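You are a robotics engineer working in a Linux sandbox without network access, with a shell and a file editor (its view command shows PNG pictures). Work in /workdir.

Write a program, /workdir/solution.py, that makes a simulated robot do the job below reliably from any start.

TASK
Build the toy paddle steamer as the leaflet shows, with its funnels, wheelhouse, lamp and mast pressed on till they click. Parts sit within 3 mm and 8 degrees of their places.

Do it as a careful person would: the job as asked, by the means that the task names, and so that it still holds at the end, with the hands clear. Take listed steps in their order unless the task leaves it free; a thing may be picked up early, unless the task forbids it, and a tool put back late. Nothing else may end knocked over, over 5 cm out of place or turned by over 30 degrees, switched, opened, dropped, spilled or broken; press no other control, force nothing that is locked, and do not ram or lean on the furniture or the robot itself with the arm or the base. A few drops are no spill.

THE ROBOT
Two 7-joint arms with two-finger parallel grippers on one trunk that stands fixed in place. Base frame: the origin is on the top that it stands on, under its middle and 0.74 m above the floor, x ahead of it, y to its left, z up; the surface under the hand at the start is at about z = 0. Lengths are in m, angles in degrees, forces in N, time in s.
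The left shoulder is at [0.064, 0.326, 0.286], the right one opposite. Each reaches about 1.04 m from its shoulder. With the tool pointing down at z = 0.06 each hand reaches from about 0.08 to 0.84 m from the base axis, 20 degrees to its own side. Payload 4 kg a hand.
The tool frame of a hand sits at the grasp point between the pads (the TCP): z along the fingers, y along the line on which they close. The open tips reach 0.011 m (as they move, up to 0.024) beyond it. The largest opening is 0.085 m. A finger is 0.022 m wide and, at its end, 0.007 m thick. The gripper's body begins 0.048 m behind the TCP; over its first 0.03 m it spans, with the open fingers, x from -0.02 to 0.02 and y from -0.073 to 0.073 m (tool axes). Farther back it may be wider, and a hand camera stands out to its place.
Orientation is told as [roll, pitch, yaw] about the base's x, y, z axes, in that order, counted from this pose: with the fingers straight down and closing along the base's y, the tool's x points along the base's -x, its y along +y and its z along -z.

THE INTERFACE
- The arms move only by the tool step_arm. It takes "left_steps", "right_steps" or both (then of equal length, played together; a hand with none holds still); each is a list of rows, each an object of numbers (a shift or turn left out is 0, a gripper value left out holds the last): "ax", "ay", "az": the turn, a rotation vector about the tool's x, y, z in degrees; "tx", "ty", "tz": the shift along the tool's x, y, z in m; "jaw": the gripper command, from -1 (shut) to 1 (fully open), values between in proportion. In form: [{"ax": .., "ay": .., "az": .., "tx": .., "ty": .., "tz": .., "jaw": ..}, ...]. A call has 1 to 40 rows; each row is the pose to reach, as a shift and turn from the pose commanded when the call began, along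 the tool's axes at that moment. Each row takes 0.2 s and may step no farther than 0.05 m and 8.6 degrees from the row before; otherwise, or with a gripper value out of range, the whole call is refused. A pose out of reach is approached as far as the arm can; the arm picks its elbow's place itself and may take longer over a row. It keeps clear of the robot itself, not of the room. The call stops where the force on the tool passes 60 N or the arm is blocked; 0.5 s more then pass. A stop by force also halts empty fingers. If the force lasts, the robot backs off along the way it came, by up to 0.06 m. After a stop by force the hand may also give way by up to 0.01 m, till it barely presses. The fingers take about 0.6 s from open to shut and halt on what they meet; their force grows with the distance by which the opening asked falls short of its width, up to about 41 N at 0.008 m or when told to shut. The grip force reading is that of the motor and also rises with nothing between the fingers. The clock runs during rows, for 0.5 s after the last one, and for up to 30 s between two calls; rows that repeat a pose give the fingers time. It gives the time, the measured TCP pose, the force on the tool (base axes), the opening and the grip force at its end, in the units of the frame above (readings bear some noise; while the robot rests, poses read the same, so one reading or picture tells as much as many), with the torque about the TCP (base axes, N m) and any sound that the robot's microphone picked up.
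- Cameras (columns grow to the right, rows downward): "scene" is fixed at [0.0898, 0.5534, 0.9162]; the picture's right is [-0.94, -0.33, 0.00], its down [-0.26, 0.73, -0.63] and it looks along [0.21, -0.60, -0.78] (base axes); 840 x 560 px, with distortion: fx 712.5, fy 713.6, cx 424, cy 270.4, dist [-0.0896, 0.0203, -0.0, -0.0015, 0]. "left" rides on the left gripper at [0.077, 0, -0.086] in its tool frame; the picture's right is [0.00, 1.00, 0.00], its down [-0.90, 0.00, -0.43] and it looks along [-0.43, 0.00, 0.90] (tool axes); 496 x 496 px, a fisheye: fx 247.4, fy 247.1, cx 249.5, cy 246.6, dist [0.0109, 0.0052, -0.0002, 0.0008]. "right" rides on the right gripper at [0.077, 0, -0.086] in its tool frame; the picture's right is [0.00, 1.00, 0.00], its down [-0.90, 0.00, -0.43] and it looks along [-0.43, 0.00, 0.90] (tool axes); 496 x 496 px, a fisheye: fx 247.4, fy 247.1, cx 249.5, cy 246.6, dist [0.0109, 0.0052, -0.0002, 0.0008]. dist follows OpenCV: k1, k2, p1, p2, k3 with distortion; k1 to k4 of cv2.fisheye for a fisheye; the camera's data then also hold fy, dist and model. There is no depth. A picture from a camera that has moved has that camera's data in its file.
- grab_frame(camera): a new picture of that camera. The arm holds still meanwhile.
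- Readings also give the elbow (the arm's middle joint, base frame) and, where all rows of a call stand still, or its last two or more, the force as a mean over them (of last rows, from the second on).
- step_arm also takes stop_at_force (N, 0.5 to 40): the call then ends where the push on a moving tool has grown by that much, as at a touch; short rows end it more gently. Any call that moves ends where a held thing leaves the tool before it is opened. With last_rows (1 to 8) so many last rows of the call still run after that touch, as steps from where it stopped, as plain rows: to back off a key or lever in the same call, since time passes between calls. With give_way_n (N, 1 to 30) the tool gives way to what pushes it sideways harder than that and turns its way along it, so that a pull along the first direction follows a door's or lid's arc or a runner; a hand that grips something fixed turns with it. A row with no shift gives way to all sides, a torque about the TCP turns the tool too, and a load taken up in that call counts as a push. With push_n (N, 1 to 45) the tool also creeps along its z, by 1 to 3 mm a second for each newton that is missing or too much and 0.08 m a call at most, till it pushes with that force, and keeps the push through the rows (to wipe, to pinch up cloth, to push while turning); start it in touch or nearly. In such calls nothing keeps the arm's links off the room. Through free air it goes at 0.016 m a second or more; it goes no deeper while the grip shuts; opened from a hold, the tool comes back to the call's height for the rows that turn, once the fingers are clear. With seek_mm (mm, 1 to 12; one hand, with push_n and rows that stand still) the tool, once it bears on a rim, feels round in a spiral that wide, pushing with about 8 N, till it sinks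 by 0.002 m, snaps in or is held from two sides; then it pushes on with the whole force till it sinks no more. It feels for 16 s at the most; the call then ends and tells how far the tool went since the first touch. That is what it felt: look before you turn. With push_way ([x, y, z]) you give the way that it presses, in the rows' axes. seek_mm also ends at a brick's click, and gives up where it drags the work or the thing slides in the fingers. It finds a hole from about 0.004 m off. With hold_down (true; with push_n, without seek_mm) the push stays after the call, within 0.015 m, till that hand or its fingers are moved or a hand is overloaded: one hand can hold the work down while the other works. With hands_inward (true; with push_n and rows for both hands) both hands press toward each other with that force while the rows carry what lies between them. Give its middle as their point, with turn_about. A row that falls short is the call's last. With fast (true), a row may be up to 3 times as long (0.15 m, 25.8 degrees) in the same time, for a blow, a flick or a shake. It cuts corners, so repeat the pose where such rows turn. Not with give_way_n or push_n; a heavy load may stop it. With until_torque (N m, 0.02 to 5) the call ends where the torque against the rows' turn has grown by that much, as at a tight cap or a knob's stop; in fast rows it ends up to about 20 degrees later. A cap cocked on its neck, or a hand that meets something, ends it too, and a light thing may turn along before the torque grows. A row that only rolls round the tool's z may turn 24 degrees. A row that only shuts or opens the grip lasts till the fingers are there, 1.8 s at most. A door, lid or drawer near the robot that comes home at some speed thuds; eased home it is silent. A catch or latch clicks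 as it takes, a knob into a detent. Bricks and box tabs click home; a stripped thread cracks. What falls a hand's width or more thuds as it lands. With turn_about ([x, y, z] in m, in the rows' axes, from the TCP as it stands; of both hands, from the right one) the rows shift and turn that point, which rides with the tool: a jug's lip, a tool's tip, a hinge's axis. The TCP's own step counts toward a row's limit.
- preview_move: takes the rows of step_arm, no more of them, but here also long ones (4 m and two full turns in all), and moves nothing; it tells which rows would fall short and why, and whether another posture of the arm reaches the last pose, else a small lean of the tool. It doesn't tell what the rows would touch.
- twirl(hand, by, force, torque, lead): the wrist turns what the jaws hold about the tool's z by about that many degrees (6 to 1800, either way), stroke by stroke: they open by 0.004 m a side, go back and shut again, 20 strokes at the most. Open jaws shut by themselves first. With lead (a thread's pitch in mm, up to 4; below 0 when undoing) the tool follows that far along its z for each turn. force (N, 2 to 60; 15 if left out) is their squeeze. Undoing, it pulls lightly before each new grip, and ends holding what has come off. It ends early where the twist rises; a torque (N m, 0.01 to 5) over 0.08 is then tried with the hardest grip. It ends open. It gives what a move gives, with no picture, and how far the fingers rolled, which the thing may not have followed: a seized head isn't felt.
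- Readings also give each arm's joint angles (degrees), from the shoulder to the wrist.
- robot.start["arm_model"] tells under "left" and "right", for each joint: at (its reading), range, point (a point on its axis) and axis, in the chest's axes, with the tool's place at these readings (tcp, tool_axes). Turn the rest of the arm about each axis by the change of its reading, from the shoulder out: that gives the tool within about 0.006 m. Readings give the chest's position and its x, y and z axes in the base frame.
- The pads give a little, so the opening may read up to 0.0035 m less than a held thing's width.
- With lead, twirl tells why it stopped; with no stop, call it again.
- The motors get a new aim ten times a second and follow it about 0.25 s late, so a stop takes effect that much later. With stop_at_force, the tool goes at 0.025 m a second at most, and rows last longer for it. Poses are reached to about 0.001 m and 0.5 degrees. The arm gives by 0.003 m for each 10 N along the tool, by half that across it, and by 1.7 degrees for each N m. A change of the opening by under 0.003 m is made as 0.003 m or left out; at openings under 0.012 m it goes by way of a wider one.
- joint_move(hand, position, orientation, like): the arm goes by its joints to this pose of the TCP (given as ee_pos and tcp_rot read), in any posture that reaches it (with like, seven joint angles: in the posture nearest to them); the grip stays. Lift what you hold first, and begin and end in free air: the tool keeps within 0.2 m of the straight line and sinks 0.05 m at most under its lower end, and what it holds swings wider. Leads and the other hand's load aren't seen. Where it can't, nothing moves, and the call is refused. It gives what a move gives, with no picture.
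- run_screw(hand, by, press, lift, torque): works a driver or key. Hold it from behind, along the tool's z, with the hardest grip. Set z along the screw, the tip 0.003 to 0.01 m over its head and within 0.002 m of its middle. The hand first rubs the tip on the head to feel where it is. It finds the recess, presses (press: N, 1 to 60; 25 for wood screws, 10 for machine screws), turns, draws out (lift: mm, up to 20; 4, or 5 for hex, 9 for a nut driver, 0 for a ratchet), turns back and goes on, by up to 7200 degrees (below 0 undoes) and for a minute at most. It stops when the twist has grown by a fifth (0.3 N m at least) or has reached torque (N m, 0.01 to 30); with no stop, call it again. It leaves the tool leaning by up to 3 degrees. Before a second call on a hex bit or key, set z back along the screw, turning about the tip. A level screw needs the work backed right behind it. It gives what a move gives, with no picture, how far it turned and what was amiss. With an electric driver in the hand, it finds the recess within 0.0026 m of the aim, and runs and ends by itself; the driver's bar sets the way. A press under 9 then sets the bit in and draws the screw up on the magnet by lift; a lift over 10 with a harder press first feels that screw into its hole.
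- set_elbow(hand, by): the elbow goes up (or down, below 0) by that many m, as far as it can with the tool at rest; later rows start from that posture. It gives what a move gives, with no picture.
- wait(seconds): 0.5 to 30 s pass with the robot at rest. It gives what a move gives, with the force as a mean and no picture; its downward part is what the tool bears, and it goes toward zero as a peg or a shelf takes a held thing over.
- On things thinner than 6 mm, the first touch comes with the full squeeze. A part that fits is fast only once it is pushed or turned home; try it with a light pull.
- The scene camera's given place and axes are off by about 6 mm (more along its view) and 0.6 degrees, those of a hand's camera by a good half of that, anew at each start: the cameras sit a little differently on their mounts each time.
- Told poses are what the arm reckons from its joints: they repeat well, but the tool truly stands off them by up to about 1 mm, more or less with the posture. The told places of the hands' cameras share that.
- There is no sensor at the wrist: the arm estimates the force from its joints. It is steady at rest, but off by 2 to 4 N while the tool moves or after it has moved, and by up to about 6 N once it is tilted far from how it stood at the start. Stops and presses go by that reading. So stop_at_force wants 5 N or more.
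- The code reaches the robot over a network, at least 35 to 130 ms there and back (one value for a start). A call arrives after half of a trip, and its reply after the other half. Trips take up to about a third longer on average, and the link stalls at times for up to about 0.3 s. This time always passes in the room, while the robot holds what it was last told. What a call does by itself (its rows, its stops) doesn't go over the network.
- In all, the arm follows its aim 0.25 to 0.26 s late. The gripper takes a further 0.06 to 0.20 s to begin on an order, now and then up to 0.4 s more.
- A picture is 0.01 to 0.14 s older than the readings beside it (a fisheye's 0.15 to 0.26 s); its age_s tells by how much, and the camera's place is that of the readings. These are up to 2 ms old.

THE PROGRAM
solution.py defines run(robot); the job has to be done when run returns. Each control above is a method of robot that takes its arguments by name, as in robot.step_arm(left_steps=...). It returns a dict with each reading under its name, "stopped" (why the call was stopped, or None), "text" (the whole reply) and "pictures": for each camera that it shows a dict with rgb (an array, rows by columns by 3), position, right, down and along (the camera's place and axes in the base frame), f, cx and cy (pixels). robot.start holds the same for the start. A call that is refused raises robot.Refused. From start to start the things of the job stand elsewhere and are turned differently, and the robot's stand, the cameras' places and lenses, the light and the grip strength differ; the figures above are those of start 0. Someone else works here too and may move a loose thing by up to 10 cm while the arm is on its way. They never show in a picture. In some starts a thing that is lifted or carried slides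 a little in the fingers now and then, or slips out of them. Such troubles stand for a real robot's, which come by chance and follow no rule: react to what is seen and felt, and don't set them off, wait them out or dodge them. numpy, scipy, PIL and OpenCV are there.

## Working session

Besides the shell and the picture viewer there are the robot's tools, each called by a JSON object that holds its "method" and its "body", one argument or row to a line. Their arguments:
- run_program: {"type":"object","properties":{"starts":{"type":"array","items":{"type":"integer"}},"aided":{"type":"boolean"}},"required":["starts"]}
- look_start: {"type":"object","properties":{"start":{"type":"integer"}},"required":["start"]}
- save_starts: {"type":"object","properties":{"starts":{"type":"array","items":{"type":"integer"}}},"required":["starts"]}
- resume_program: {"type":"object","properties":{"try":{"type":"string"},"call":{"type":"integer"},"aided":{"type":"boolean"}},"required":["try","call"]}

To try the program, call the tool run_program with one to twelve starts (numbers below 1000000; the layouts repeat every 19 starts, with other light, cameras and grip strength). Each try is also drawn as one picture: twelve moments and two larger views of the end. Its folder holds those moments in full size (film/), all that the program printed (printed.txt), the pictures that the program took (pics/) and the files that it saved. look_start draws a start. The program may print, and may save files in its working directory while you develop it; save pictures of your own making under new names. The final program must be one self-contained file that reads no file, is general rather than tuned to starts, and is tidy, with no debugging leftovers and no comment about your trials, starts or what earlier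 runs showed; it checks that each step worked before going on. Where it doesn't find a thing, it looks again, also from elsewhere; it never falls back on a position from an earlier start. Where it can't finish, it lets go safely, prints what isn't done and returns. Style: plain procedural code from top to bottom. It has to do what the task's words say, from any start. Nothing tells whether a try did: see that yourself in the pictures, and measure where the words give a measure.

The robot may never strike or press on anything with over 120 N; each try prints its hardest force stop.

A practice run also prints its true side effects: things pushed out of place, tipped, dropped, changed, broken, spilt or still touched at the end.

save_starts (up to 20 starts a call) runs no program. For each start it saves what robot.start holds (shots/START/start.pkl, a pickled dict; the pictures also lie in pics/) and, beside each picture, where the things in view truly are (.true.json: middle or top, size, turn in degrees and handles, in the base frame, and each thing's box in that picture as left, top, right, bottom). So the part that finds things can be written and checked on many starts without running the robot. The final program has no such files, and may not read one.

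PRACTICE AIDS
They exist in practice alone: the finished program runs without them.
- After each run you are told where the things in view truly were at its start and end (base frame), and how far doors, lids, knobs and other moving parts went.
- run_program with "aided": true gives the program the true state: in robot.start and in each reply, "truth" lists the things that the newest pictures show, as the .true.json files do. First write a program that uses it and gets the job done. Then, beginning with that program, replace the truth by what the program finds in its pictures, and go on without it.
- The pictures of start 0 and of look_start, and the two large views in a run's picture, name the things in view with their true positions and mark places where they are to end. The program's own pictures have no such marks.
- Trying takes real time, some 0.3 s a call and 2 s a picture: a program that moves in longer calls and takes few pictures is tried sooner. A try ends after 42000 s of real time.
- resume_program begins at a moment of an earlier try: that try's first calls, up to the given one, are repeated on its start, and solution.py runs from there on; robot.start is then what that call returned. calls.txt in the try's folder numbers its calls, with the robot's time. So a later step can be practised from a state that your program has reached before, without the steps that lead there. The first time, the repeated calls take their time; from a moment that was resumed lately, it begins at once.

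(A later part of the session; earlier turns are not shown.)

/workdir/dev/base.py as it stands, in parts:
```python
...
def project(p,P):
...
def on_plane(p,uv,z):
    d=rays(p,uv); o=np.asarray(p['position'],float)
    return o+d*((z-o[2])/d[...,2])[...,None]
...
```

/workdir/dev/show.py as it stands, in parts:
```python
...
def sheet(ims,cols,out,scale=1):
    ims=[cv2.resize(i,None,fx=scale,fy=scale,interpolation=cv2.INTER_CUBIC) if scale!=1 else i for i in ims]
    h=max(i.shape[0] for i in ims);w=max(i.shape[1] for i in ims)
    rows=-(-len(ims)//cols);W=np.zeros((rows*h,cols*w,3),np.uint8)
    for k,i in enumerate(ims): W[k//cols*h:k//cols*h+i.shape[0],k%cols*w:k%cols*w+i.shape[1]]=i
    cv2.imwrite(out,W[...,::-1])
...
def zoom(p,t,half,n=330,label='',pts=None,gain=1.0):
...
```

View /workdir/pics/a.png

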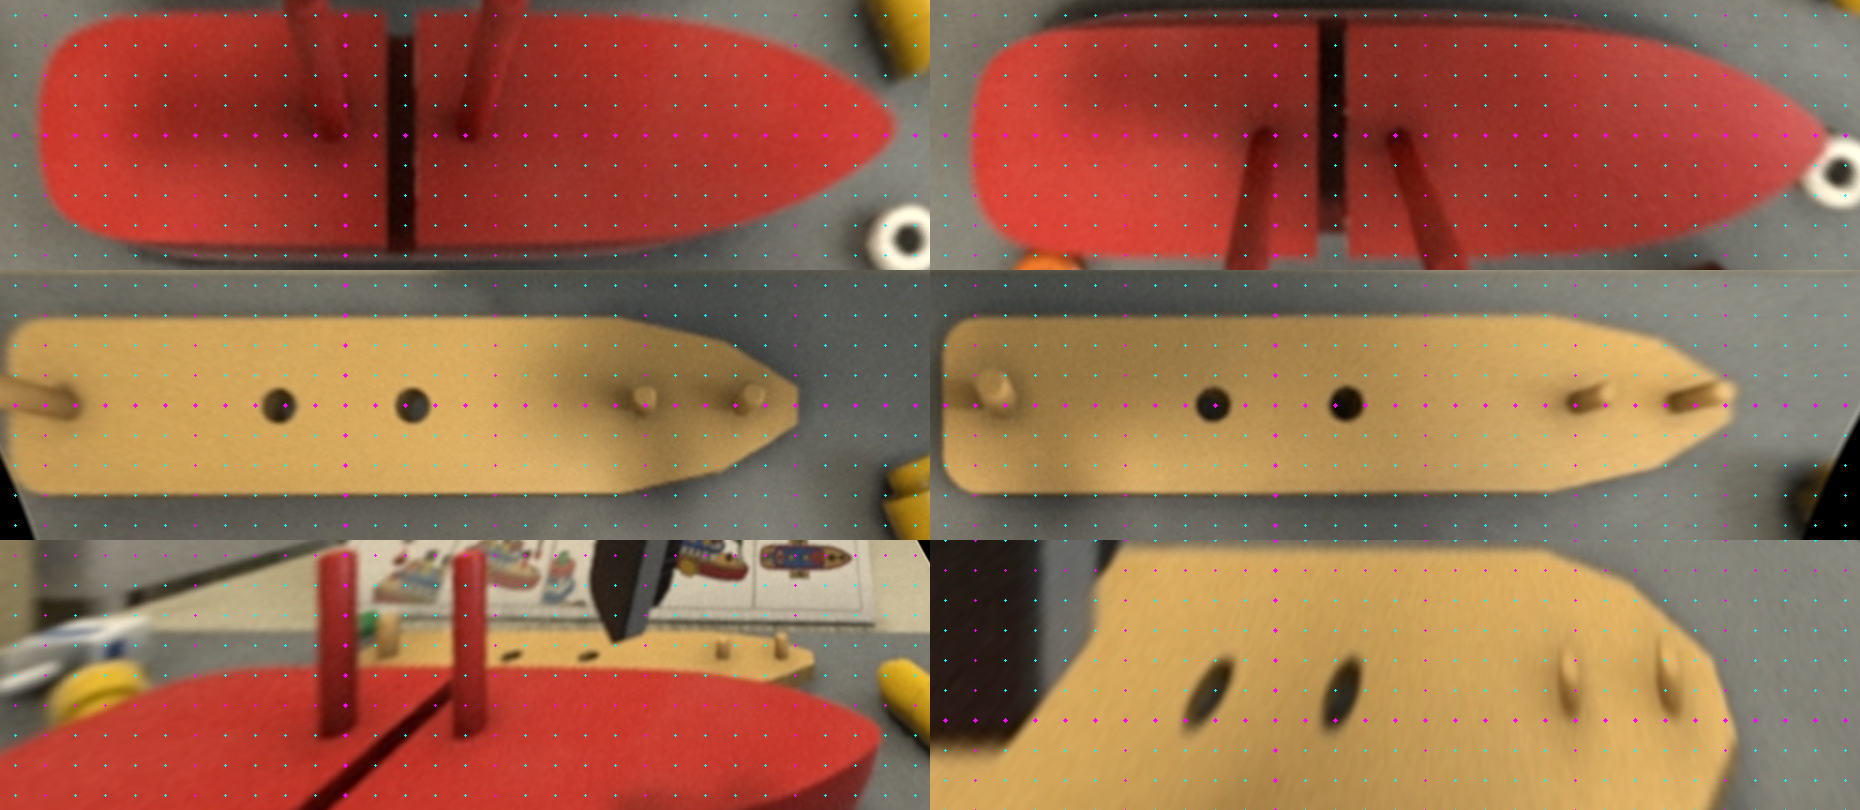

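View /workdir/pics/b.png

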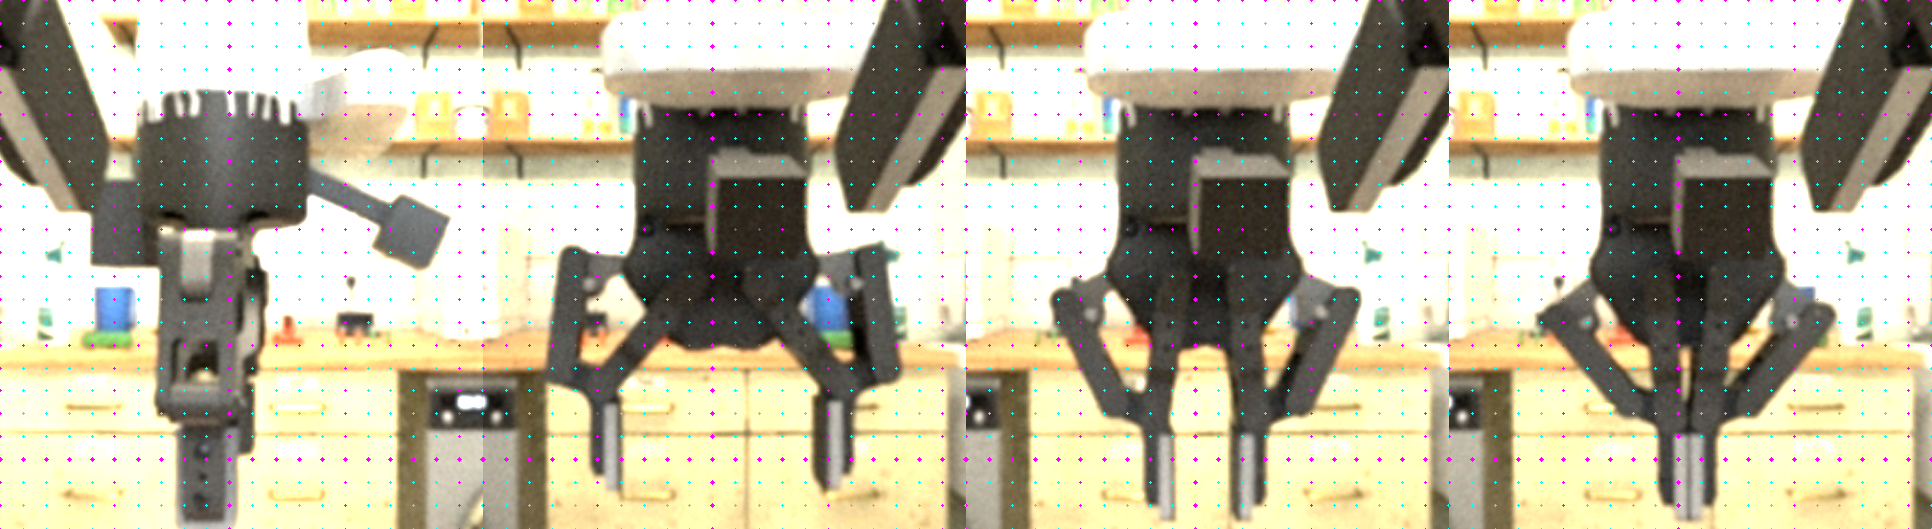

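```bash
mkdir -p /workdir/src && cd /workdir && cat > src/10_geometry.py <<'E'
import time
from functools import lru_cache

import cv2
import numpy as np
from scipy.spatial import ConvexHull, cKDTree
from scipy.spatial.transform import Rotation

MM = 0.001
X, Y, Z = np.eye(3)
HANDS = ("left", "right")
DOWN = np.diag([-1.0, 1.0, -1.0, 1.0])


# ---------------------------------------------------------------- poses (4 x 4 matrices)

def shift(*vector):
    pose = np.eye(4)
    pose[:3, 3] = np.ravel(vector)
    return pose


def turn(axis, degrees):
    pose = np.eye(4)
    pose[:3, :3] = cv2.Rodrigues(unit(axis) * np.radians(degrees))[0]
    return pose


def frame(x, y, z, origin):
    pose = np.eye(4)
    pose[:3] = np.column_stack([x, y, z, origin])
    return pose


def inverse(pose):
    back = np.eye(4)
    back[:3, :3] = pose[:3, :3].T
    back[:3, 3] = -pose[:3, :3].T @ pose[:3, 3]
    return back


def apply(pose, points):
    return points @ pose[:3, :3].T + pose[:3, 3]


def nudge(twist, pivot):
    """A shift (first three numbers) and a rotation vector (last three) about a pivot."""
    pose = np.eye(4)
    pose[:3, :3] = cv2.Rodrigues(np.array(twist[3:], float))[0]
    pose[:3, 3] = pivot - pose[:3, :3] @ pivot + twist[:3]
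    return pose


def rotation_between(a, b):
    return Rotation.from_matrix(b[:3, :3] @ a[:3, :3].T).as_rotvec()


def gap(a, b):
    """Distance and angle (degrees) between two poses."""
    cosine = (np.sum(a[:3, :3] * b[:3, :3]) - 1) / 2
    return length(a[:3, 3] - b[:3, 3]), np.degrees(np.arccos(np.clip(cosine, -1, 1)))


def blend(a, b, share):
    return nudge(share * np.r_[b[:3, 3] - a[:3, 3], rotation_between(a, b)], a[:3, 3]) @ a


def length(vectors):
    return np.sqrt(np.sum(np.square(vectors), axis=-1))


def unit(vectors):
    vectors = np.asarray(vectors, float)
    return vectors / (length(vectors)[..., None] + 1e-12)


def angle(a, b):
    return np.degrees(np.arccos(np.clip(unit(a) @ unit(b), -1, 1)))


def heading(vector):
    return np.degrees(np.arctan2(vector[1], vector[0]))


def wrap(degrees, period=360):
    return (degrees + period / 2) % period - period / 2


E
cat > src/20_shapes.py <<'E'
# ---------------------------------------------------------------- shapes (in mm)

def along_edges(starts, ends, spacing):
    """Points spread over line segments, with the segment and the length that each stands for."""
    sizes = length(ends - starts)
    counts = np.maximum(1, np.round(sizes / spacing)).astype(int)
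    which = np.repeat(np.arange(len(counts)), counts)
    share = np.concatenate([(np.arange(n) + 0.5) / n for n in counts])
    return starts[which] + (ends - starts)[which] * share[:, None], which, (sizes / counts)[which]


def solid(corners, paint):
    """A convex piece: its corners, its faces and the edges between them."""
    corners = np.array(corners, float) * MM
    hull = ConvexHull(corners)
    normals = hull.equations[:, :3]
    edges = [[*corners[np.delete(hull.simplices[i], k)], normals[i], normals[j]]
             for i, neighbours in enumerate(hull.neighbors) for k, j in enumerate(neighbours)
             if j > i and normals[i] @ normals[j] < 0.99999]
    middle = (corners.max(0) + corners.min(0)) / 2
    return {"corners": corners[hull.vertices], "edges": np.array(edges), "paint": paint,
            "planes": np.unique(hull.equations.round(6), axis=0),
            "triangles": corners[hull.simplices], "normals": normals,
            "middle": middle, "radius": length(corners - middle).max()}


def mark(outline, normal, paint):
    """The outline of a hole or a printed patch on a face."""
    outline = np.array(outline, float) * MM
    edges = []
    for a, b in zip(outline, np.roll(outline, -1, 0)):
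        edges.append([a, b, normal, unit(outline.mean(0) - (a + b) / 2)])
    return {"edges": np.array(edges), "paint": paint, "outline": outline, "normal": np.array(normal)}


def circle(diameter, z, x=0.0, sides=28):
    around = np.linspace(0, 2 * np.pi, sides, endpoint=False)
    radius = diameter / 2 * (1 + 3.3 / sides ** 2)
    return np.column_stack([x + radius * np.cos(around), radius * np.sin(around), np.full(sides, z)])


def turned(profile, paint, x=0.0):
    """A round piece from (diameter, height) pairs."""
    sides = 28 if max(d for d, _ in profile) > 12 else 16
    return solid(np.vstack([circle(d, z, x, sides) for d, z in profile]), paint)


def slab(outline, low, high, paint):
    return solid([(x, y, z) for x, y in outline for z in (low, high)], paint)


def mirrored(half):
    return [(x, side * y) for x, y in half for side in (1, -1)]


def rounded(back, front, half_width, radius):
    arc = np.radians(np.linspace(0, 90, 5))
    return mirrored([(end + way * radius * (np.cos(a) - 1), half_width + radius * (np.sin(a) - 1))
                     for end, way in ((back, -1), (front, 1)) for a in arc])


def bore(diameter, height, paint, x=0.0):
    return [mark(circle(diameter, 0, x), -Z, paint), mark(circle(diameter, height, x), Z, paint)]


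def model(solids, marks, spacing):
    """Everything that seeing and avoiding a part needs: edge samples and surface samples."""
    pieces = solids + marks
    edges = np.concatenate([piece["edges"] for piece in pieces])
    owner = np.concatenate([np.full(len(piece["edges"]), i) for i, piece in enumerate(pieces)])
    points, which, sizes = along_edges(edges[:, 0], edges[:, 1], spacing * MM)
    edges, owner = edges[which], owner[which]
    corners = np.vstack([piece["corners"] for piece in solids])
    middle = (corners.max(0) + corners.min(0)) / 2
    return {"solids": solids, "marks": marks, "points": points, "sizes": sizes, "owner": owner,
            "tangents": unit(edges[:, 1] - edges[:, 0]), "face_a": edges[:, 2], "face_b": edges[:, 3],
            "printed": owner >= len(solids), "sharp": np.sum(edges[:, 2] * edges[:, 3], 1) < 0.6,
            "paints": np.array([piece["paint"] for piece in pieces])[owner],
            "corners": corners, "middle": middle, "radius": length(corners - middle).max()}


E
cat > dev/shp.py <<'E'
exec(open('src/10_geometry.py').read());exec(open('src/20_shapes.py').read())
import sys,pickle; sys.path.insert(0,'dev')
from base import project,rays,cam_axes
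from show import *
from scipy.optimize import least_squares
np.set_printoptions(precision=2,suppress=True,linewidth=170)
def hidden(solids,pts,eye,eps=0.15e-3):
    out=np.zeros(len(pts),bool)
    for s in solids:
        pl=s['planes'];a=pts@pl[:,:3].T+pl[:,3]+eps;b=eye@pl[:,:3].T+pl[:,3]+eps
        t=a/(a-b+1e-15)
        lo=np.where(a>b,t,0).max(1).clip(0);hi=np.where(a<=b,t,1).min(1).clip(None,1)
        out|=lo<hi
    return out
def visible(m,T,p):
    eye=apply(inverse(T),np.array(p['position']));v=unit(eye-m['points'])
    a=np.sum(v*m['face_a'],1);b=np.sum(v*m['face_b'],1)
    k=np.where(m['printed'],a>0.25,(a*b<0)|(m['sharp']&(a>0.2)&(b>0.2)))
    i=np.nonzero(k)[0];i=i[~hidden(m['solids'],m['points'][i],eye)]
    W=apply(T,m['points'][i]);uv=project(p,W);t=project(p,W+1e-4*m['tangents'][i]@T[:3,:3].T)-uv
    n=unit(np.c_[t[:,1],-t[:,0]]);w=length(t)*1e4*m['sizes'][i]
    ok=(length(uv-248)<255)&(uv.min(1)>5)&(uv.max(1)<490)&((uv[:,1]<288)|((abs(uv[:,0]-250)<75)&(uv[:,1]<400)))
    return W[ok],uv[ok],n[ok],w[ok]
def measure(p,uv,n,k):
    s=np.arange(-k-1,k+1.01,0.25);q=(uv[:,None]+n[:,None]*s[None,:,None]).astype('f')
    if 'lin' not in p: p['lin']=cv2.GaussianBlur(p['rgb'].astype('f'),(0,0),0.6)
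    v=cv2.remap(p['lin'],q[...,0],q[...,1],cv2.INTER_CUBIC)
    g=length(v[:,8:]-v[:,:-8]);s=s[4:-4]
    pk=np.zeros_like(g);pk[:,1:-1]=(g[:,1:-1]>=g[:,2:])&(g[:,1:-1]>=g[:,:-2])
    sc=pk*np.sqrt(g)*np.exp(-.5*(s/(k*.7))**2);j=sc.argmax(1);G=(g*pk)[np.arange(len(j)),j]
    return uv+n*s[j][:,None],np.clip((G-6)/25,0,1)
def shapefit(build,par,free,T0,P,ids,half,ks=(7,4,2.5,2),at=None,dofs=(3,3,.7,.01,.01,.1)):
    par=dict(par);T=T0.copy();c=apply(T0,build(par)['middle']);off=np.zeros((len(ids),3));tw=np.zeros(6)
    for it,k in enumerate((ks[0],)*2+tuple(ks)+(ks[-1],)*2):
        m=build(par);fr=free if it>=2 else [];ms=[build({**par,f:par[f]+0.2}) for f in fr]
        N=6+3*len(ids)+len(fr);A=[];b=[];E=[]
        for j,i in enumerate(ids):
            p=P[i];Tj=shift(off[j])@T;W,uv,n,w=visible(m,Tj,p)
            if len(W)<5: continue
            q,cf=measure(p,uv,n,k);r=np.sum((q-uv)*n,1);J=np.zeros((len(W),N))
            for a in range(6): J[:,a]=np.sum((project(p,apply(nudge(np.eye(6)[a]*1e-4,c),W))-uv)*n,1)*1e4
            J[:,6+3*j:9+3*j]=J[:,:3]
            for a,m2 in enumerate(ms):
                W2,uv2,n2,_=visible(m2,Tj,p);d,l=cKDTree(np.c_[W2*1e3,n2**2,n2.prod(1)]).query(np.c_[W*1e3,n**2,n.prod(1)])
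                J[:,6+3*len(ids)+a]=np.clip(np.sum((uv2[l]-uv)*n,1)/0.2,-4,4)*(d<1)
            ww=np.sqrt(cf*np.minimum(w,3)/3/(1+(r/(k*.25))**2))/0.4
            A.append(J*ww[:,None]);b.append(r*ww);E.append(np.abs(r[cf>.5]))
        pr=np.r_[1e3/np.array(dofs[:3]),1/np.array(dofs[3:]),np.full(3*len(ids),1/0.4e-3),np.full(len(fr),1.0)]
        A.append(np.diag(pr));b.append(-pr*np.r_[tw,off.ravel(),np.zeros(len(fr))])
        x=np.linalg.lstsq(np.vstack(A),np.concatenate(b),rcond=None)[0]
        T=nudge(x[:6],c)@T;tw+=x[:6];off+=x[6:6+off.size].reshape(-1,3)
        for a,f in enumerate(fr): par[f]+=float(np.clip(x[6+off.size+a],-1.5,1.5))
    print({f:round(par[f],2) for f in free},T[:3,3]*1e3,round(heading(T[:3,0]),1),'med',np.median(np.concatenate(E)))
    m=build(par)
    return [zoom(P[i],c if at is None else apply(T,np.array(at)*1e-3),half,320,i,visible(m,shift(off[j])@T,P[i])[0],1.3) for j,i in enumerate(ids)]
E
cat > dev/shp1.py <<'E'
exec(open('dev/shp.py').read())
P=pickle.load(open('dev/cal0.pkl','rb'))
from types import SimpleNamespace as NS
ims=[]
def saloon(p):
    p=NS(**p);return model([slab(rounded(p.b,p.f,p.w,p.r),0,p.h,'w')],bore(p.d,p.h,'w',22)+bore(p.d,p.h,'w',-22),2)
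par=dict(b=-60,f=60,w=23,r=8,h=26,d=11.5)
ims+=shapefit(saloon,par,list(par),shift(.25,-.02,.009)@turn(Z,-90),P,[8,36,0,2,4,6,9,10,28,30,32,34],.07)[:2]
def deck(p):
    p=NS(**p);o=[q for q in rounded(p.b,0,p.w,p.r) if q[0]<-50]+mirrored([(p.x1,p.w),(p.x2,p.w2),(p.x3,p.w3)])
    return model([slab(o,0,p.h,'t'),turned([(p.d1,p.h),(p.d1,p.h1-3),(p.d1-2,p.h1)],'t',p.p1),turned([(p.d2,p.h),(p.d2,p.h2-3),(p.d2-2,p.h2)],'t',p.p2),turned([(p.d3,p.h),(p.d3,p.h3-3),(p.d3-2,p.h3)],'t',p.p3)],bore(p.d,p.h,'w',22)+bore(p.d,p.h,'w',-22),1.5)
par=dict(b=-109,w=29,r=12,h=8,d=11.5,x1=92,x2=126,w2=21,x3=150,w3=6,p1=-91,p2=98,p3=133,d1=10,d2=8,d3=8,h1=32,h2=20,h3=22)
ims+=shapefit(deck,par,list(par),shift(.456,-.005,.009)@turn(Z,-90),P,[14,13,10,15,16,7,3,1,37,41,42,27],.05,(3,2.5,2),at=(115,0,10))[:3]
XS=[-117,-111,-100,-80,-50,40,70,95,120,140,155]
def hull(p):
    W=[p[f'w{i}'] for i in range(len(XS))];p=NS(**p)
    aft=[(p.b,8)]+list(zip(XS,W))[:5]+[(-p.g,W[4])];fore=[(p.g,W[5])]+list(zip(XS,W))[5:]+[(p.f,2)]
    S=[solid([(x,y,p.h) for x,y in mirrored(o)]+[(x if abs(x)<10 else x*(1-p.k1/100),y*(1-p.k2/39),0) for x,y in mirrored(o)]+[(x,y,p.hm) for x,y in mirrored(o)],'r') for o in (aft,fore)]
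    return model(S+[turned([(p.d,p.h),(p.d,p.t-3),(p.dt,p.t)],'r',x) for x in (-22,22)],[],2)
par=dict(b=-120,f=163,g=4.7,h=34,hm=22,k1=10,k2=8,d=10.5,dt=8.5,t=100,**{f'w{i}':w for i,w in enumerate([21,29,35,38.3,39,39,37.5,34,26,17,8])})
z=shapefit(hull,par,list(par),shift(.356,-.005,.009)@turn(Z,-90),P,[10,37,12,1,3,5,7,9,11,8,36],.13,(4,3,2.5,2));ims+=z[:4]
def upper(p):
    p=NS(**p);return model([slab(rounded(p.b,p.f,p.w,p.r),0,p.h,'b'),turned([(p.d1,p.h),(p.d1,p.h1-3),(p.d1-2,p.h1)],'b',p.p1),slab(mirrored([(p.p2-p.s,p.s),(p.p2+p.s,p.s)]),p.h,p.h2,'b')],bore(p.d,p.h,'w',22)+bore(p.d,p.h,'w',-22),1.5)
par=dict(b=-76,f=76,w=27,r=13,h=7,d=11.5,p1=-58,p2=56,d1=8,h1=17,s=6,h2=15)
ims+=shapefit(upper,par,list(par),shift(.231,-.327,.009)@turn(Z,115),P,[22,17,18,19,20,21],.08,(5,3,2))[:3]
sheet(ims,6,'pics/a.png')
E
time python3 dev/shp1.py
```

```text
{'b': -59.96, 'f': 59.92, 'w': 23.0, 'r': 7.72, 'h': 25.68, 'd': 11.4} [250.95 -20.99   8.38] -89.9 med 0.24999999999636752
{'b': -111.03, 'w': 28.67, 'r': 11.76, 'h': 9.28, 'd': 11.0, 'x1': 90.3, 'x2': 125.14, 'w2': 20.9, 'x3': 149.14, 'w3': 5.83, 'p1': -91.7, 'p2': 98.16, 'p3': 131.14, 'd1': 9.85, 'd2': 7.6, 'd3': 7.69, 'h1': 31.46, 'h2': 19.25, 'h3': 21.65} [456.36  -6.05   8.98] -89.9 med 0.24999999999433709
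{'b': -118.61, 'f': 161.18, 'g': 4.89, 'h': 35.03, 'hm': 15.58, 'k1': 12.19, 'k2': 4.8, 'd': 9.47, 'dt': 7.94, 't': 98.27, 'w0': 19.65, 'w1': 28.96, 'w2': 35.14, 'w3': 37.4, 'w4': 38.22, 'w5': 38.17, 'w6': 36.71, 'w7': 34.83, 'w8': 28.21, 'w9': 19.37, 'w10': 9.57} [356.89  -6.1   10.69] -90.0 med 0.24999999999652706
{'b': -75.99, 'f': 75.98, 'w': 26.78, 'r': 11.95, 'h': 8.09, 'd': 11.28, 'p1': -56.21, 'p2': 55.89, 'd1': 7.63, 'h1': 16.94, 's': 5.13, 'h2': 15.23} [ 231.1  -327.73    8.43] 114.7 med 0.2499999999955207
real	0m8.435s
user	0m10.881s
sys	0m0.346s
```

View /workdir/pics/a.png

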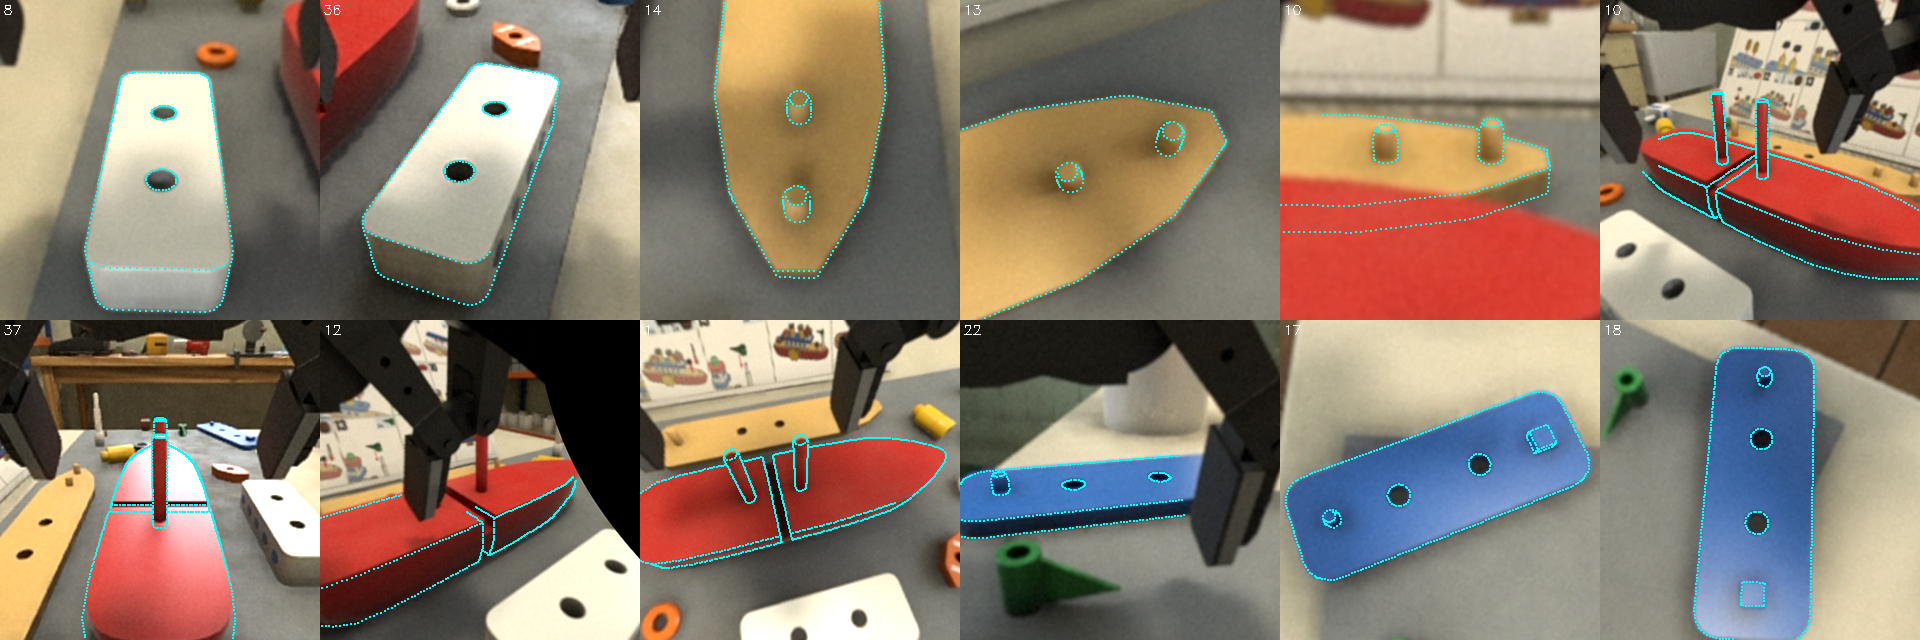

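```bash
cd /workdir && cat > dev/shp2.py <<'E'
exec(open('dev/shp.py').read())
P=pickle.load(open('dev/cal0.pkl','rb'))
from types import SimpleNamespace as NS
ims=[]
def lying(c,yaw,h): return shift(c)@turn(Z,yaw)@turn(Y,90)@shift(0,0,-h/2e3)
def flag(p):
    p=NS(**p);return model([turned([(p.d,0),(p.d,p.h)],'g'),solid([(x,y,z) for y in (-p.t,p.t) for x,z in ((-6,p.z0),(-6,p.z1),(p.x,p.z))],'g')],bore(p.b,p.h,'g'),1)
par=dict(d=14,h=20,b=7,t=1,z0=2,z1=19,x=-32,z=10)
ims+=shapefit(flag,par,list(par),shift(.314,-.3405,.009)@turn(Z,-86),P,[21,22,17,18,19,20,24,23],.028)[:2]
def barrel(p):
    p=NS(**p);return model([turned([(p.d,0),(p.D,p.k),(p.D,p.h-p.k),(p.d,p.h)],'g')],bore(p.b,p.h,'g'),1)
par=dict(d=17,D=21,k=7,h=20,b=9)
ims+=shapefit(barrel,par,list(par),shift(.384,-.379,.009),P,[23,24,25,22,21,20],.02)[:2]
def mast(p):
    p=NS(**p);return model([turned([(p.d0,0),(p.d0,p.h0),(p.d1,p.h1)],'g'),turned([(p.d1,p.h1),(p.d2,p.h2)],'g'),turned([(p.d3,p.h2),(p.d3,p.h3-3),(p.d3-1.6,p.h3)],'g')],[],1)
par=dict(d0=16,h0=17,d1=10,h1=22,d2=9,h2=62,d3=6,h3=84)
ims+=shapefit(mast,par,list(par),shift(.471,-.293,.009),P,[25,26,24,23,20,19,27,13,37,21],.05,(8,5,3,2),dofs=(10,10,1,.001,.001,.001))[:4]
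def funnel(p):
    p=NS(**p);return model([turned([(p.d,0),(p.d,p.h)],'g'),turned([(p.d1,p.h),(p.d1,p.h1-2),(p.d1-1.5,p.h1)],'g')],bore(p.b,p.h,'g')[:1],1)
par=dict(d=24,h=36,d1=14,h1=45,b=11)
ims+=shapefit(funnel,par,list(par),lying((.415,-.199,.021),24,45),P,[27,14,13,10,24,20,22,7],.03,dofs=(3,3,1,.01,.01,.3))[:2]
def top(p):
    p=NS(**p);return model([turned([(p.d,0),(p.d,p.h)],'g')],bore(p.b,p.h,'g'),1)
par=dict(d=26,h=12,b=16)
ims+=shapefit(top,par,list(par),shift(.465,.363,0),P,[44,38,40,33],.02)[:1]
ims+=shapefit(top,par,list(par),shift(.383,-.247,0.009),P,[27,14,21,22,23,24,25],.02)[:1]
par=dict(d=40,h=9,b=8.5)
ims+=shapefit(top,par,list(par),shift(.219,.289,0.009),P,[43,29,35,33,31],.03)[:3]
def ring(p):
    p=NS(**p);return model([turned([(p.d,0),(p.D,p.k),(p.D,p.h-p.k),(p.d,p.h)],'g')],bore(p.b,p.h,'g'),1)
par=dict(d=23,D=28,k=2.5,h=9,b=12)
ims+=shapefit(ring,par,list(par),shift(.284,.103,0.009),P,[12,9,37,16,36,35,1,3,8],.02)[:2]
def boat(p):
    p=NS(**p);return model([slab(mirrored([(-p.w,p.l1),(p.w,p.l1),(-p.t,p.l),(p.t,p.l)]),0,p.h,'g')],bore(p.b,p.h,'g')+[mark([(-p.sw,s*p.s0,p.h),(p.sw,s*p.s0,p.h),(p.sw,s*p.s1,p.h),(-p.sw,s*p.s1,p.h)],Z,'w') for s in(1,-1)],1)
par=dict(w=11,l1=12,t=1.5,l=25,h=13,b=9,sw=7.5,s0=10,s1=15)
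ims+=shapefit(boat,par,list(par),shift(.269,-.144,0.009)@turn(Z,53),P,[11,10,8,0,1,36,21,28,32,7],.03)[:3]
def house(p):
    p=NS(**p);return model([slab(rounded(-p.a,p.a,p.w,p.r),0,p.h,'g'),turned([(p.d,p.h),(p.d,p.h1-3),(p.d-1.8,p.h1)],'g')],[mark([(-p.s,-p.s,0),(p.s,-p.s,0),(p.s,p.s,0),(-p.s,p.s,0)],-Z,'k')]+
    [mark([(s*p.a,-p.u,p.z0),(s*p.a,p.u,p.z0),(s*p.a,p.u,p.z1),(s*p.a,-p.u,p.z1)],s*X,'b') for s in (1,-1)]+[mark([(-p.v,s*p.w,p.z0),(p.v,s*p.w,p.z0),(p.v,s*p.w,p.z1),(-p.v,s*p.w,p.z1)],s*Y,'b') for s in (1,-1)],1)
par=dict(a=15,w=17,r=4,h=27,d=7,h1=44,s=6,u=11,v=9,z0=14,z1=23)
ims+=shapefit(house,par,list(par),lying((.434,.238,.024),-168,44),P,[38,39,40,15,16,41,42,33],.035,dofs=(3,3,1,.01,.01,.3))[:4]
def lamp(p):
    p=NS(**p);return model([turned([(p.d,0),(p.d,p.h),(p.d1,p.h1),(p.d2,p.h2)],'g')],bore(p.b,p.h,'g')[:1],1)
par=dict(d=16,h=9,d1=14.5,h1=15,d2=8,h2=20,b=8)
ims+=shapefit(lamp,par,list(par),lying((.491,.138,.017),69,20),P,[41,42,16,15,40,38,39],.018,dofs=(3,3,1,.01,.01,.6))[:4]
def axle(p):
    p=NS(**p);sw=lambda a:a[:,[0,2,1]]
    return model([solid(sw(np.vstack([circle(p.d,-p.a,0,16),circle(p.d,p.a,0,16)])),'s')]+[solid(sw(np.vstack([circle(p.D,s*p.a),circle(p.D,s*p.b)])),'y') for s in (1,-1)],[],1.5)
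par=dict(d=7,D=50,a=45,b=60)
ims+=shapefit(axle,par,list(par),shift(.271,.216,0.0365)@turn(Z,93),P,[29,31,33,35,43,12,38],.075)[:2]
sheet(ims,6,'pics/a.png')
E
time python3 dev/shp2.py
```

```text
{'d': 13.53, 'h': 19.64, 'b': 7.17, 't': 0.77, 'z0': 1.06, 'z1': 18.39, 'x': -31.78, 'z': 9.48} [ 314.25 -340.88    8.05] -86.2 med 0.24999999999747438
{'d': 17.03, 'D': 20.4, 'k': 7.48, 'h': 19.74, 'b': 8.72} [ 384.56 -380.69    8.29] 2.8 med 0.24999999999664918
{'d0': 15.16, 'h0': 18.63, 'd1': 10.61, 'h1': 23.63, 'd2': 10.85, 'h2': 61.31, 'd3': 10.32, 'h3': 86.6} [ 470.98 -290.7    10.23] -0.0 med 0.4999999999839775
{'d': 23.96, 'h': 35.68, 'd1': 15.02, 'h1': 44.16, 'b': 11.09} [ 395.79 -209.35   20.04] 26.1 med 0.24999999999584926
{'d': 25.38, 'h': 11.9, 'b': 15.99} [465.16 362.72  -0.42] 3.4 med 0.24999999999693412
{'d': 25.51, 'h': 11.59, 'b': 16.02} [ 383.76 -248.89    8.27] -1.3 med 0.24999999999700556
{'d': 39.66, 'h': 7.97, 'b': 8.77} [218.68 288.61   7.47] 1.8 med 0.24999999999497988
{'d': 24.97, 'D': 26.82, 'k': 1.08, 'h': 3.44, 'b': 11.98} [284.69 101.85  12.6 ] 3.1 med 0.24999999999584294
{'w': 10.95, 'l1': 10.85, 't': 1.16, 'l': 24.47, 'h': 12.42, 'b': 9.05, 'sw': 6.74, 's0': 8.83, 's1': 13.23} [ 270.36 -145.      8.51] 53.4 med 0.2499999999954066
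{'a': 15.04, 'w': 16.91, 'r': 3.79, 'h': 25.7, 'd': 7.9, 'h1': 43.68, 's': 6.41, 'u': 11.03, 'v': 9.02, 'z0': 12.76, 'z1': 21.75} [456.06 242.46  23.54] 48.6 med 0.24999999999578873
{'d': 17.55, 'h': 7.35, 'd1': 16.98, 'h1': 13.99, 'd2': 6.87, 'h2': 16.43, 'b': 11.74} [490.72 129.72  14.82] 69.9 med 0.49999999999337785
{'d': 6.01, 'D': 51.64, 'a': 43.36, 'b': 59.31} [271.21 215.8   35.95] 93.4 med 0.4999999999898374
real	0m6.221s
user	0m11.296s
sys	0m0.367s
```

View /workdir/pics/a.png

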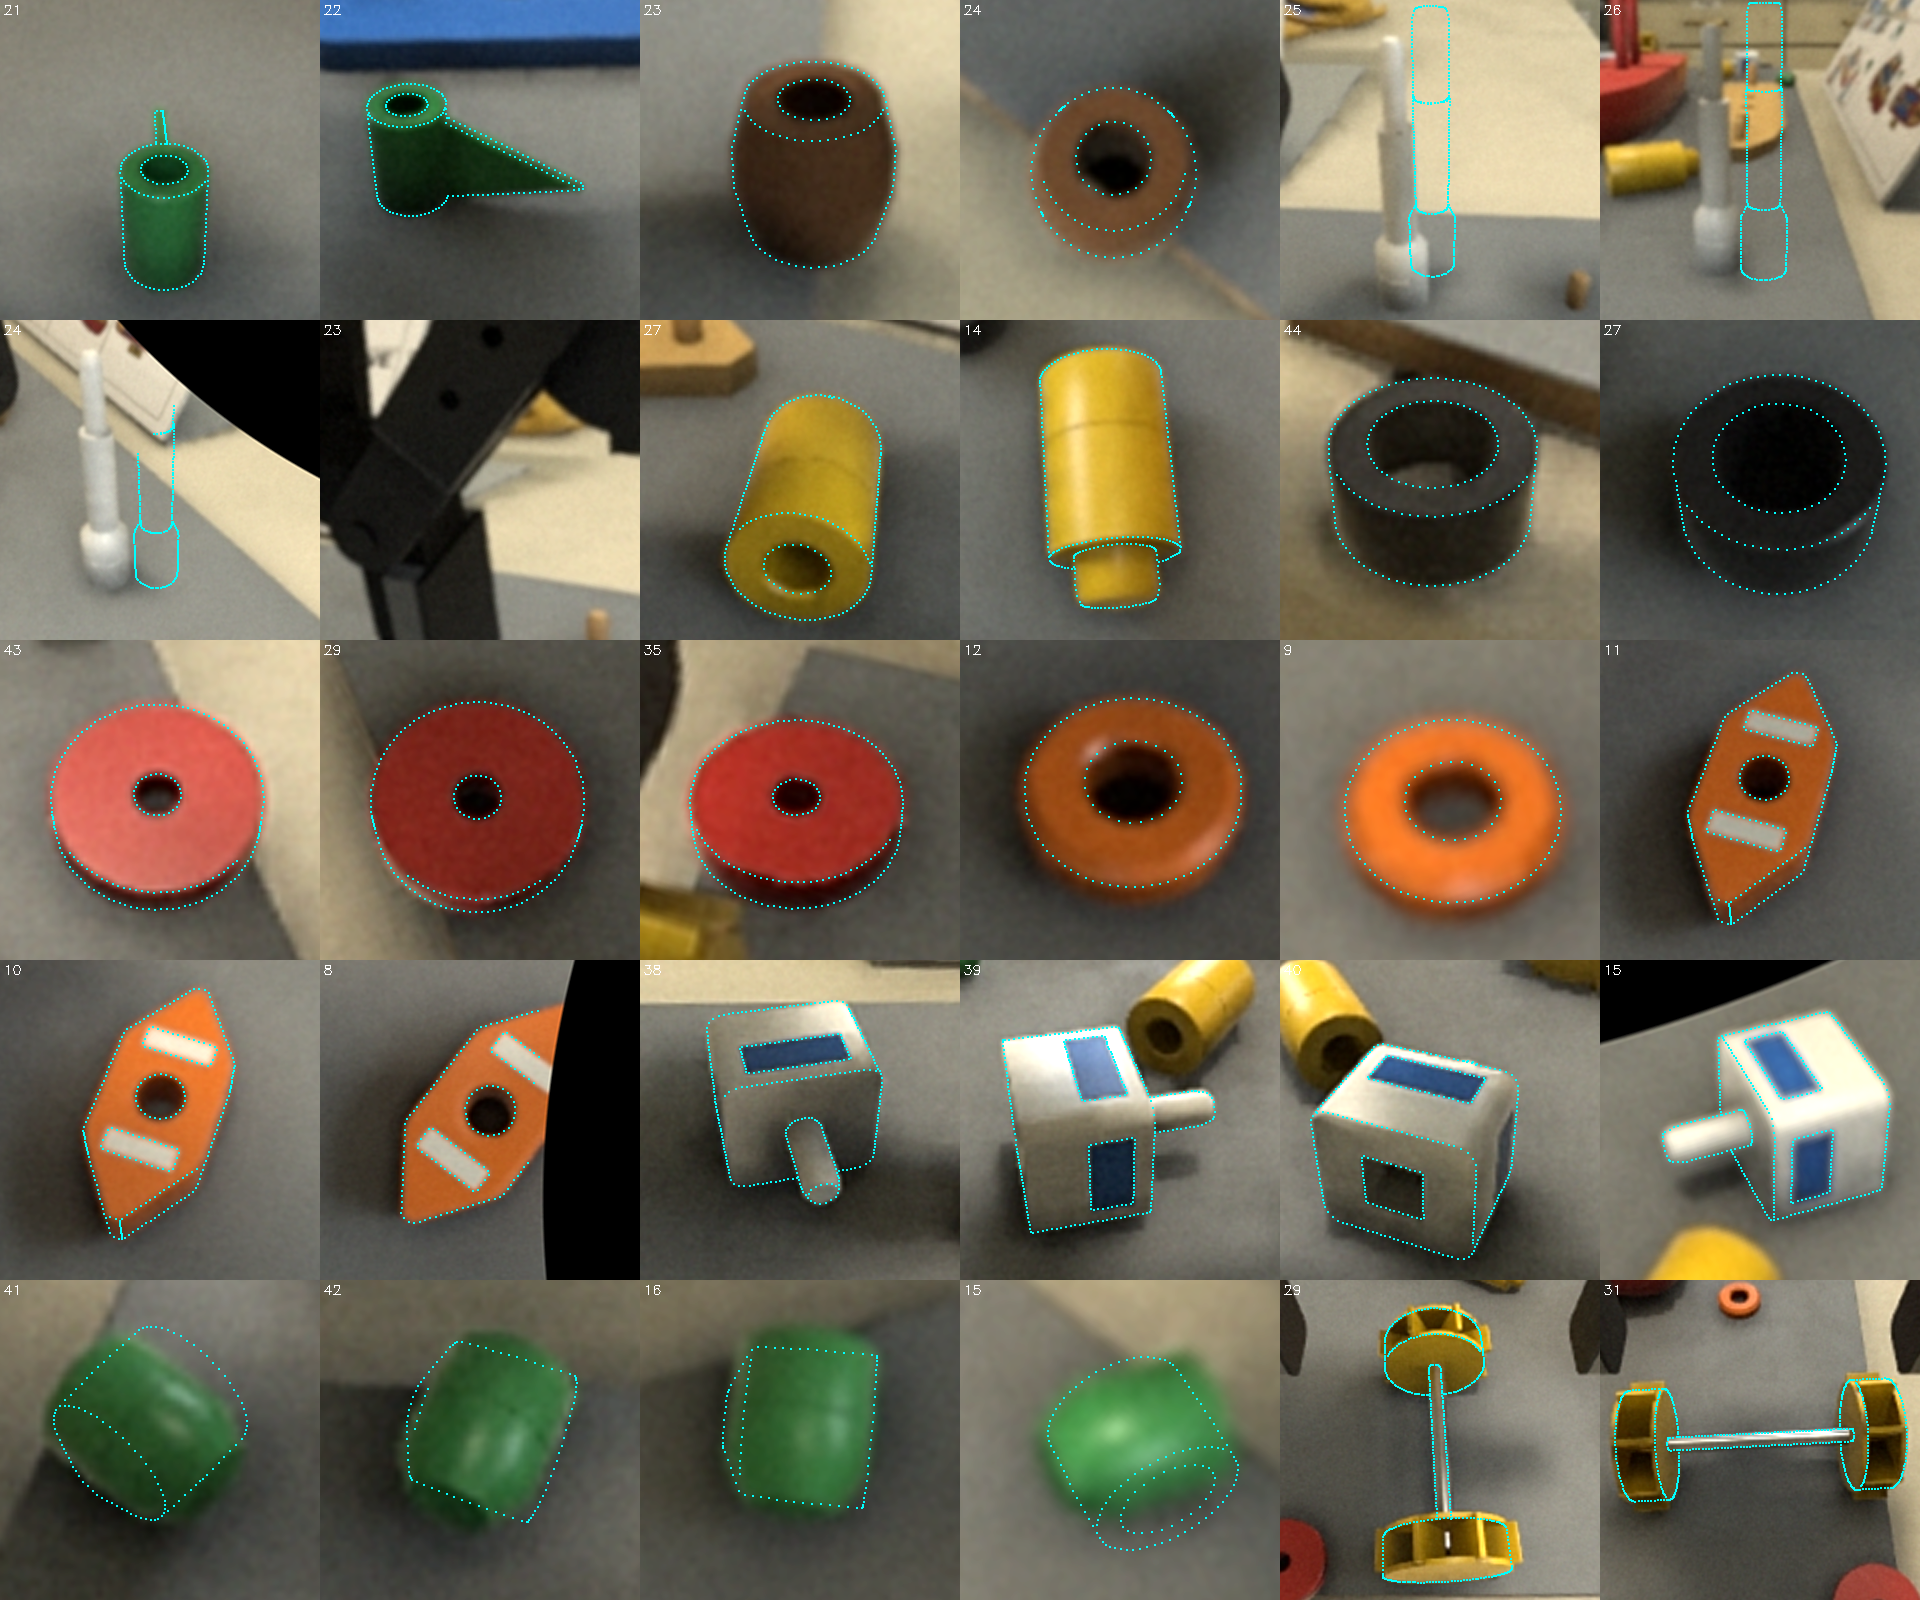

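```bash
cd /workdir && python3 - <<'E'
src=open('dev/shp2.py').read()
exec('\n'.join(l for l in src.split('\n') if not l.startswith('ims+=') and not l.startswith('sheet')))
par=dict(d0=16,h0=17,d1=10,h1=22,d2=10,h2=56,d3=6,h3=80)
ims+=shapefit(mast,par,list(par),shift(.456,-.281,.009),P,[25,26,24,20,19,27,13,37],.05,(5,3,2),dofs=(10,10,.3,.001,.001,.001))[:3]
par=dict(d=16,h=9,d1=14.5,h1=15,d2=8,h2=20,b=9)
ims+=shapefit(lamp,par,list(par),lying((.491,.138,.017),159,20),P,[41,42,16,15,40,38,39],.018,(4,3,2),dofs=(3,3,1,.01,.01,.6))[:5]
par=dict(d=6,D=48,a=45,b=60)
ims+=shapefit(axle,par,list(par),shift(.271,.216,0.0365)@turn(Z,93),P,[31,12,29,33,35,43,38],.04,(2,2),at=(0,-52,0))[:2]
ims+=[zoom(P[12],(0.32,-0.005,0.04),0.025,320,gain=2),zoom(P[1],(0.33,-0.005,0.04),0.025,320,gain=2)]
sheet(ims,6,'pics/a.png')
from base import on_plane
print(on_plane(P[19],[(1533-1488,1067-992),(1788-1488,1160-992)],0.009)*1e3)
print(on_plane(P[48],np.array([(188,981-595),(386,986-595)])/1.2,0.009)*1e3)
print(on_plane(P[48],np.array([(516,770-595),(545,812-595),(545,737-595)])/1.2,0.0)*1e3)
E
```

```text
{'d0': 15.86, 'h0': 20.17, 'd1': 9.89, 'h1': 23.85, 'd2': 9.82, 'h2': 58.27, 'd3': 6.31, 'h3': 82.74} [ 455.91 -281.46    8.45] 0.0 med 0.24999999999474576
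{'d': 16.1, 'h': 10.47, 'd1': 15.59, 'h1': 14.71, 'd2': 9.34, 'h2': 18.79, 'b': 9.0} [500.89 134.2   15.73] 154.4 med 0.24999999999649714
{'d': 6.19, 'D': 48.04, 'a': 44.77, 'b': 60.27} [271.1  215.88  36.53] 93.3 med 0.4999999999916113
[[ 497.8  -377.25    9.  ]
 [ 207.53 -377.63    9.  ]]
[[500.85 332.24   9.  ]
 [192.66 337.44   9.  ]]
[[ 46.64   2.08   0.  ]
 [-23.67  51.02   0.  ]
 [ -3.17 -54.73   0.  ]]
```

View /workdir/pics/a.png

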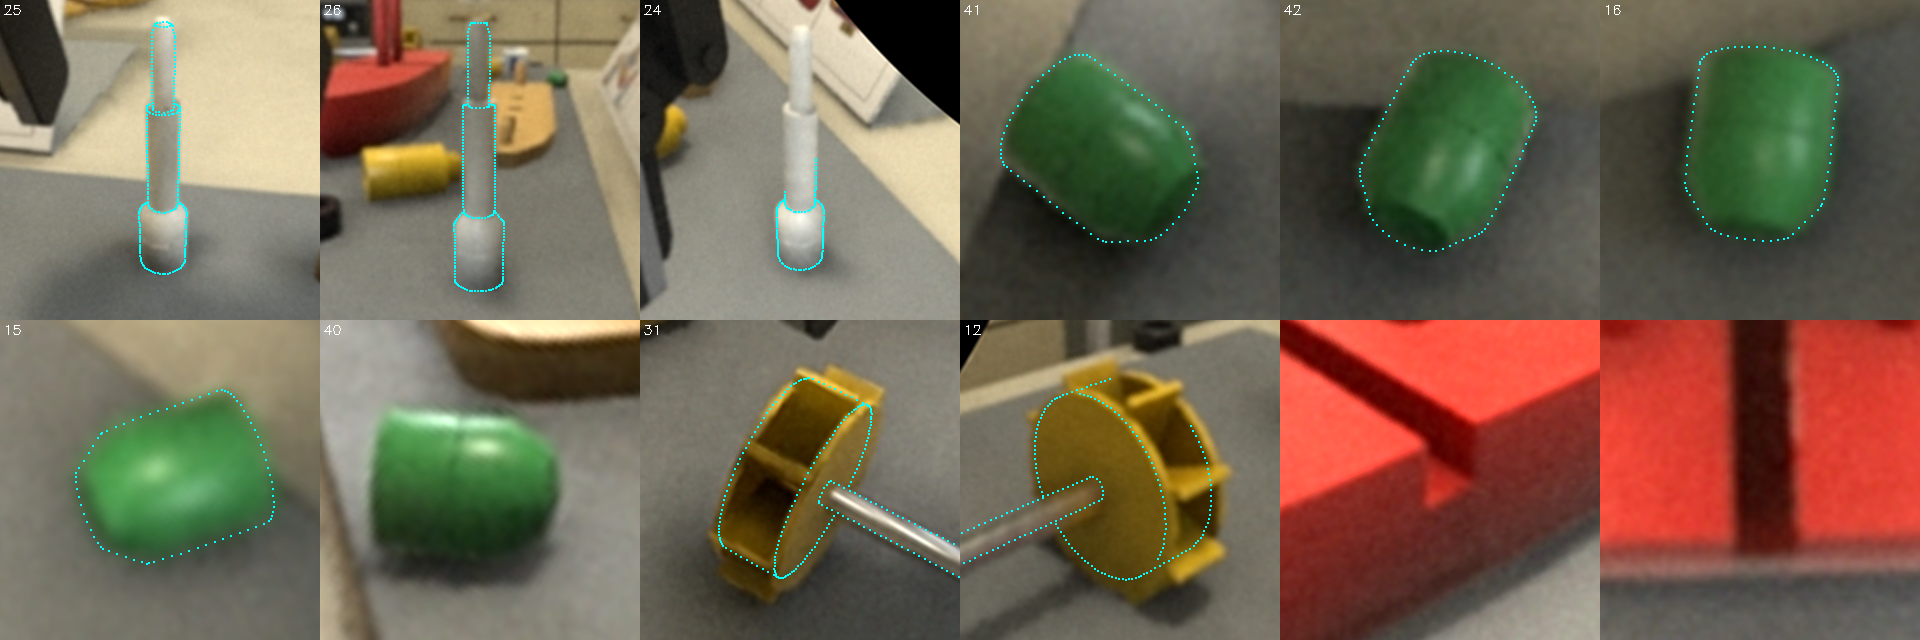

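```bash
cd /workdir && python3 - <<'E'
import sys; sys.path.insert(0,'dev')
from base import *
from show import *
ims=[]
for s in [2,4,5,6,9,11,12,13,16]:
    p=pickle.load(open(f'shots/{s}/start.pkl','rb'))['pictures']['scene']
    ims.append(cv2.resize(p['rgb'],None,fx=.76,fy=.76,interpolation=cv2.INTER_AREA))
sheet(ims,3,'pics/b.png')
E
```

```text
(no output)
```

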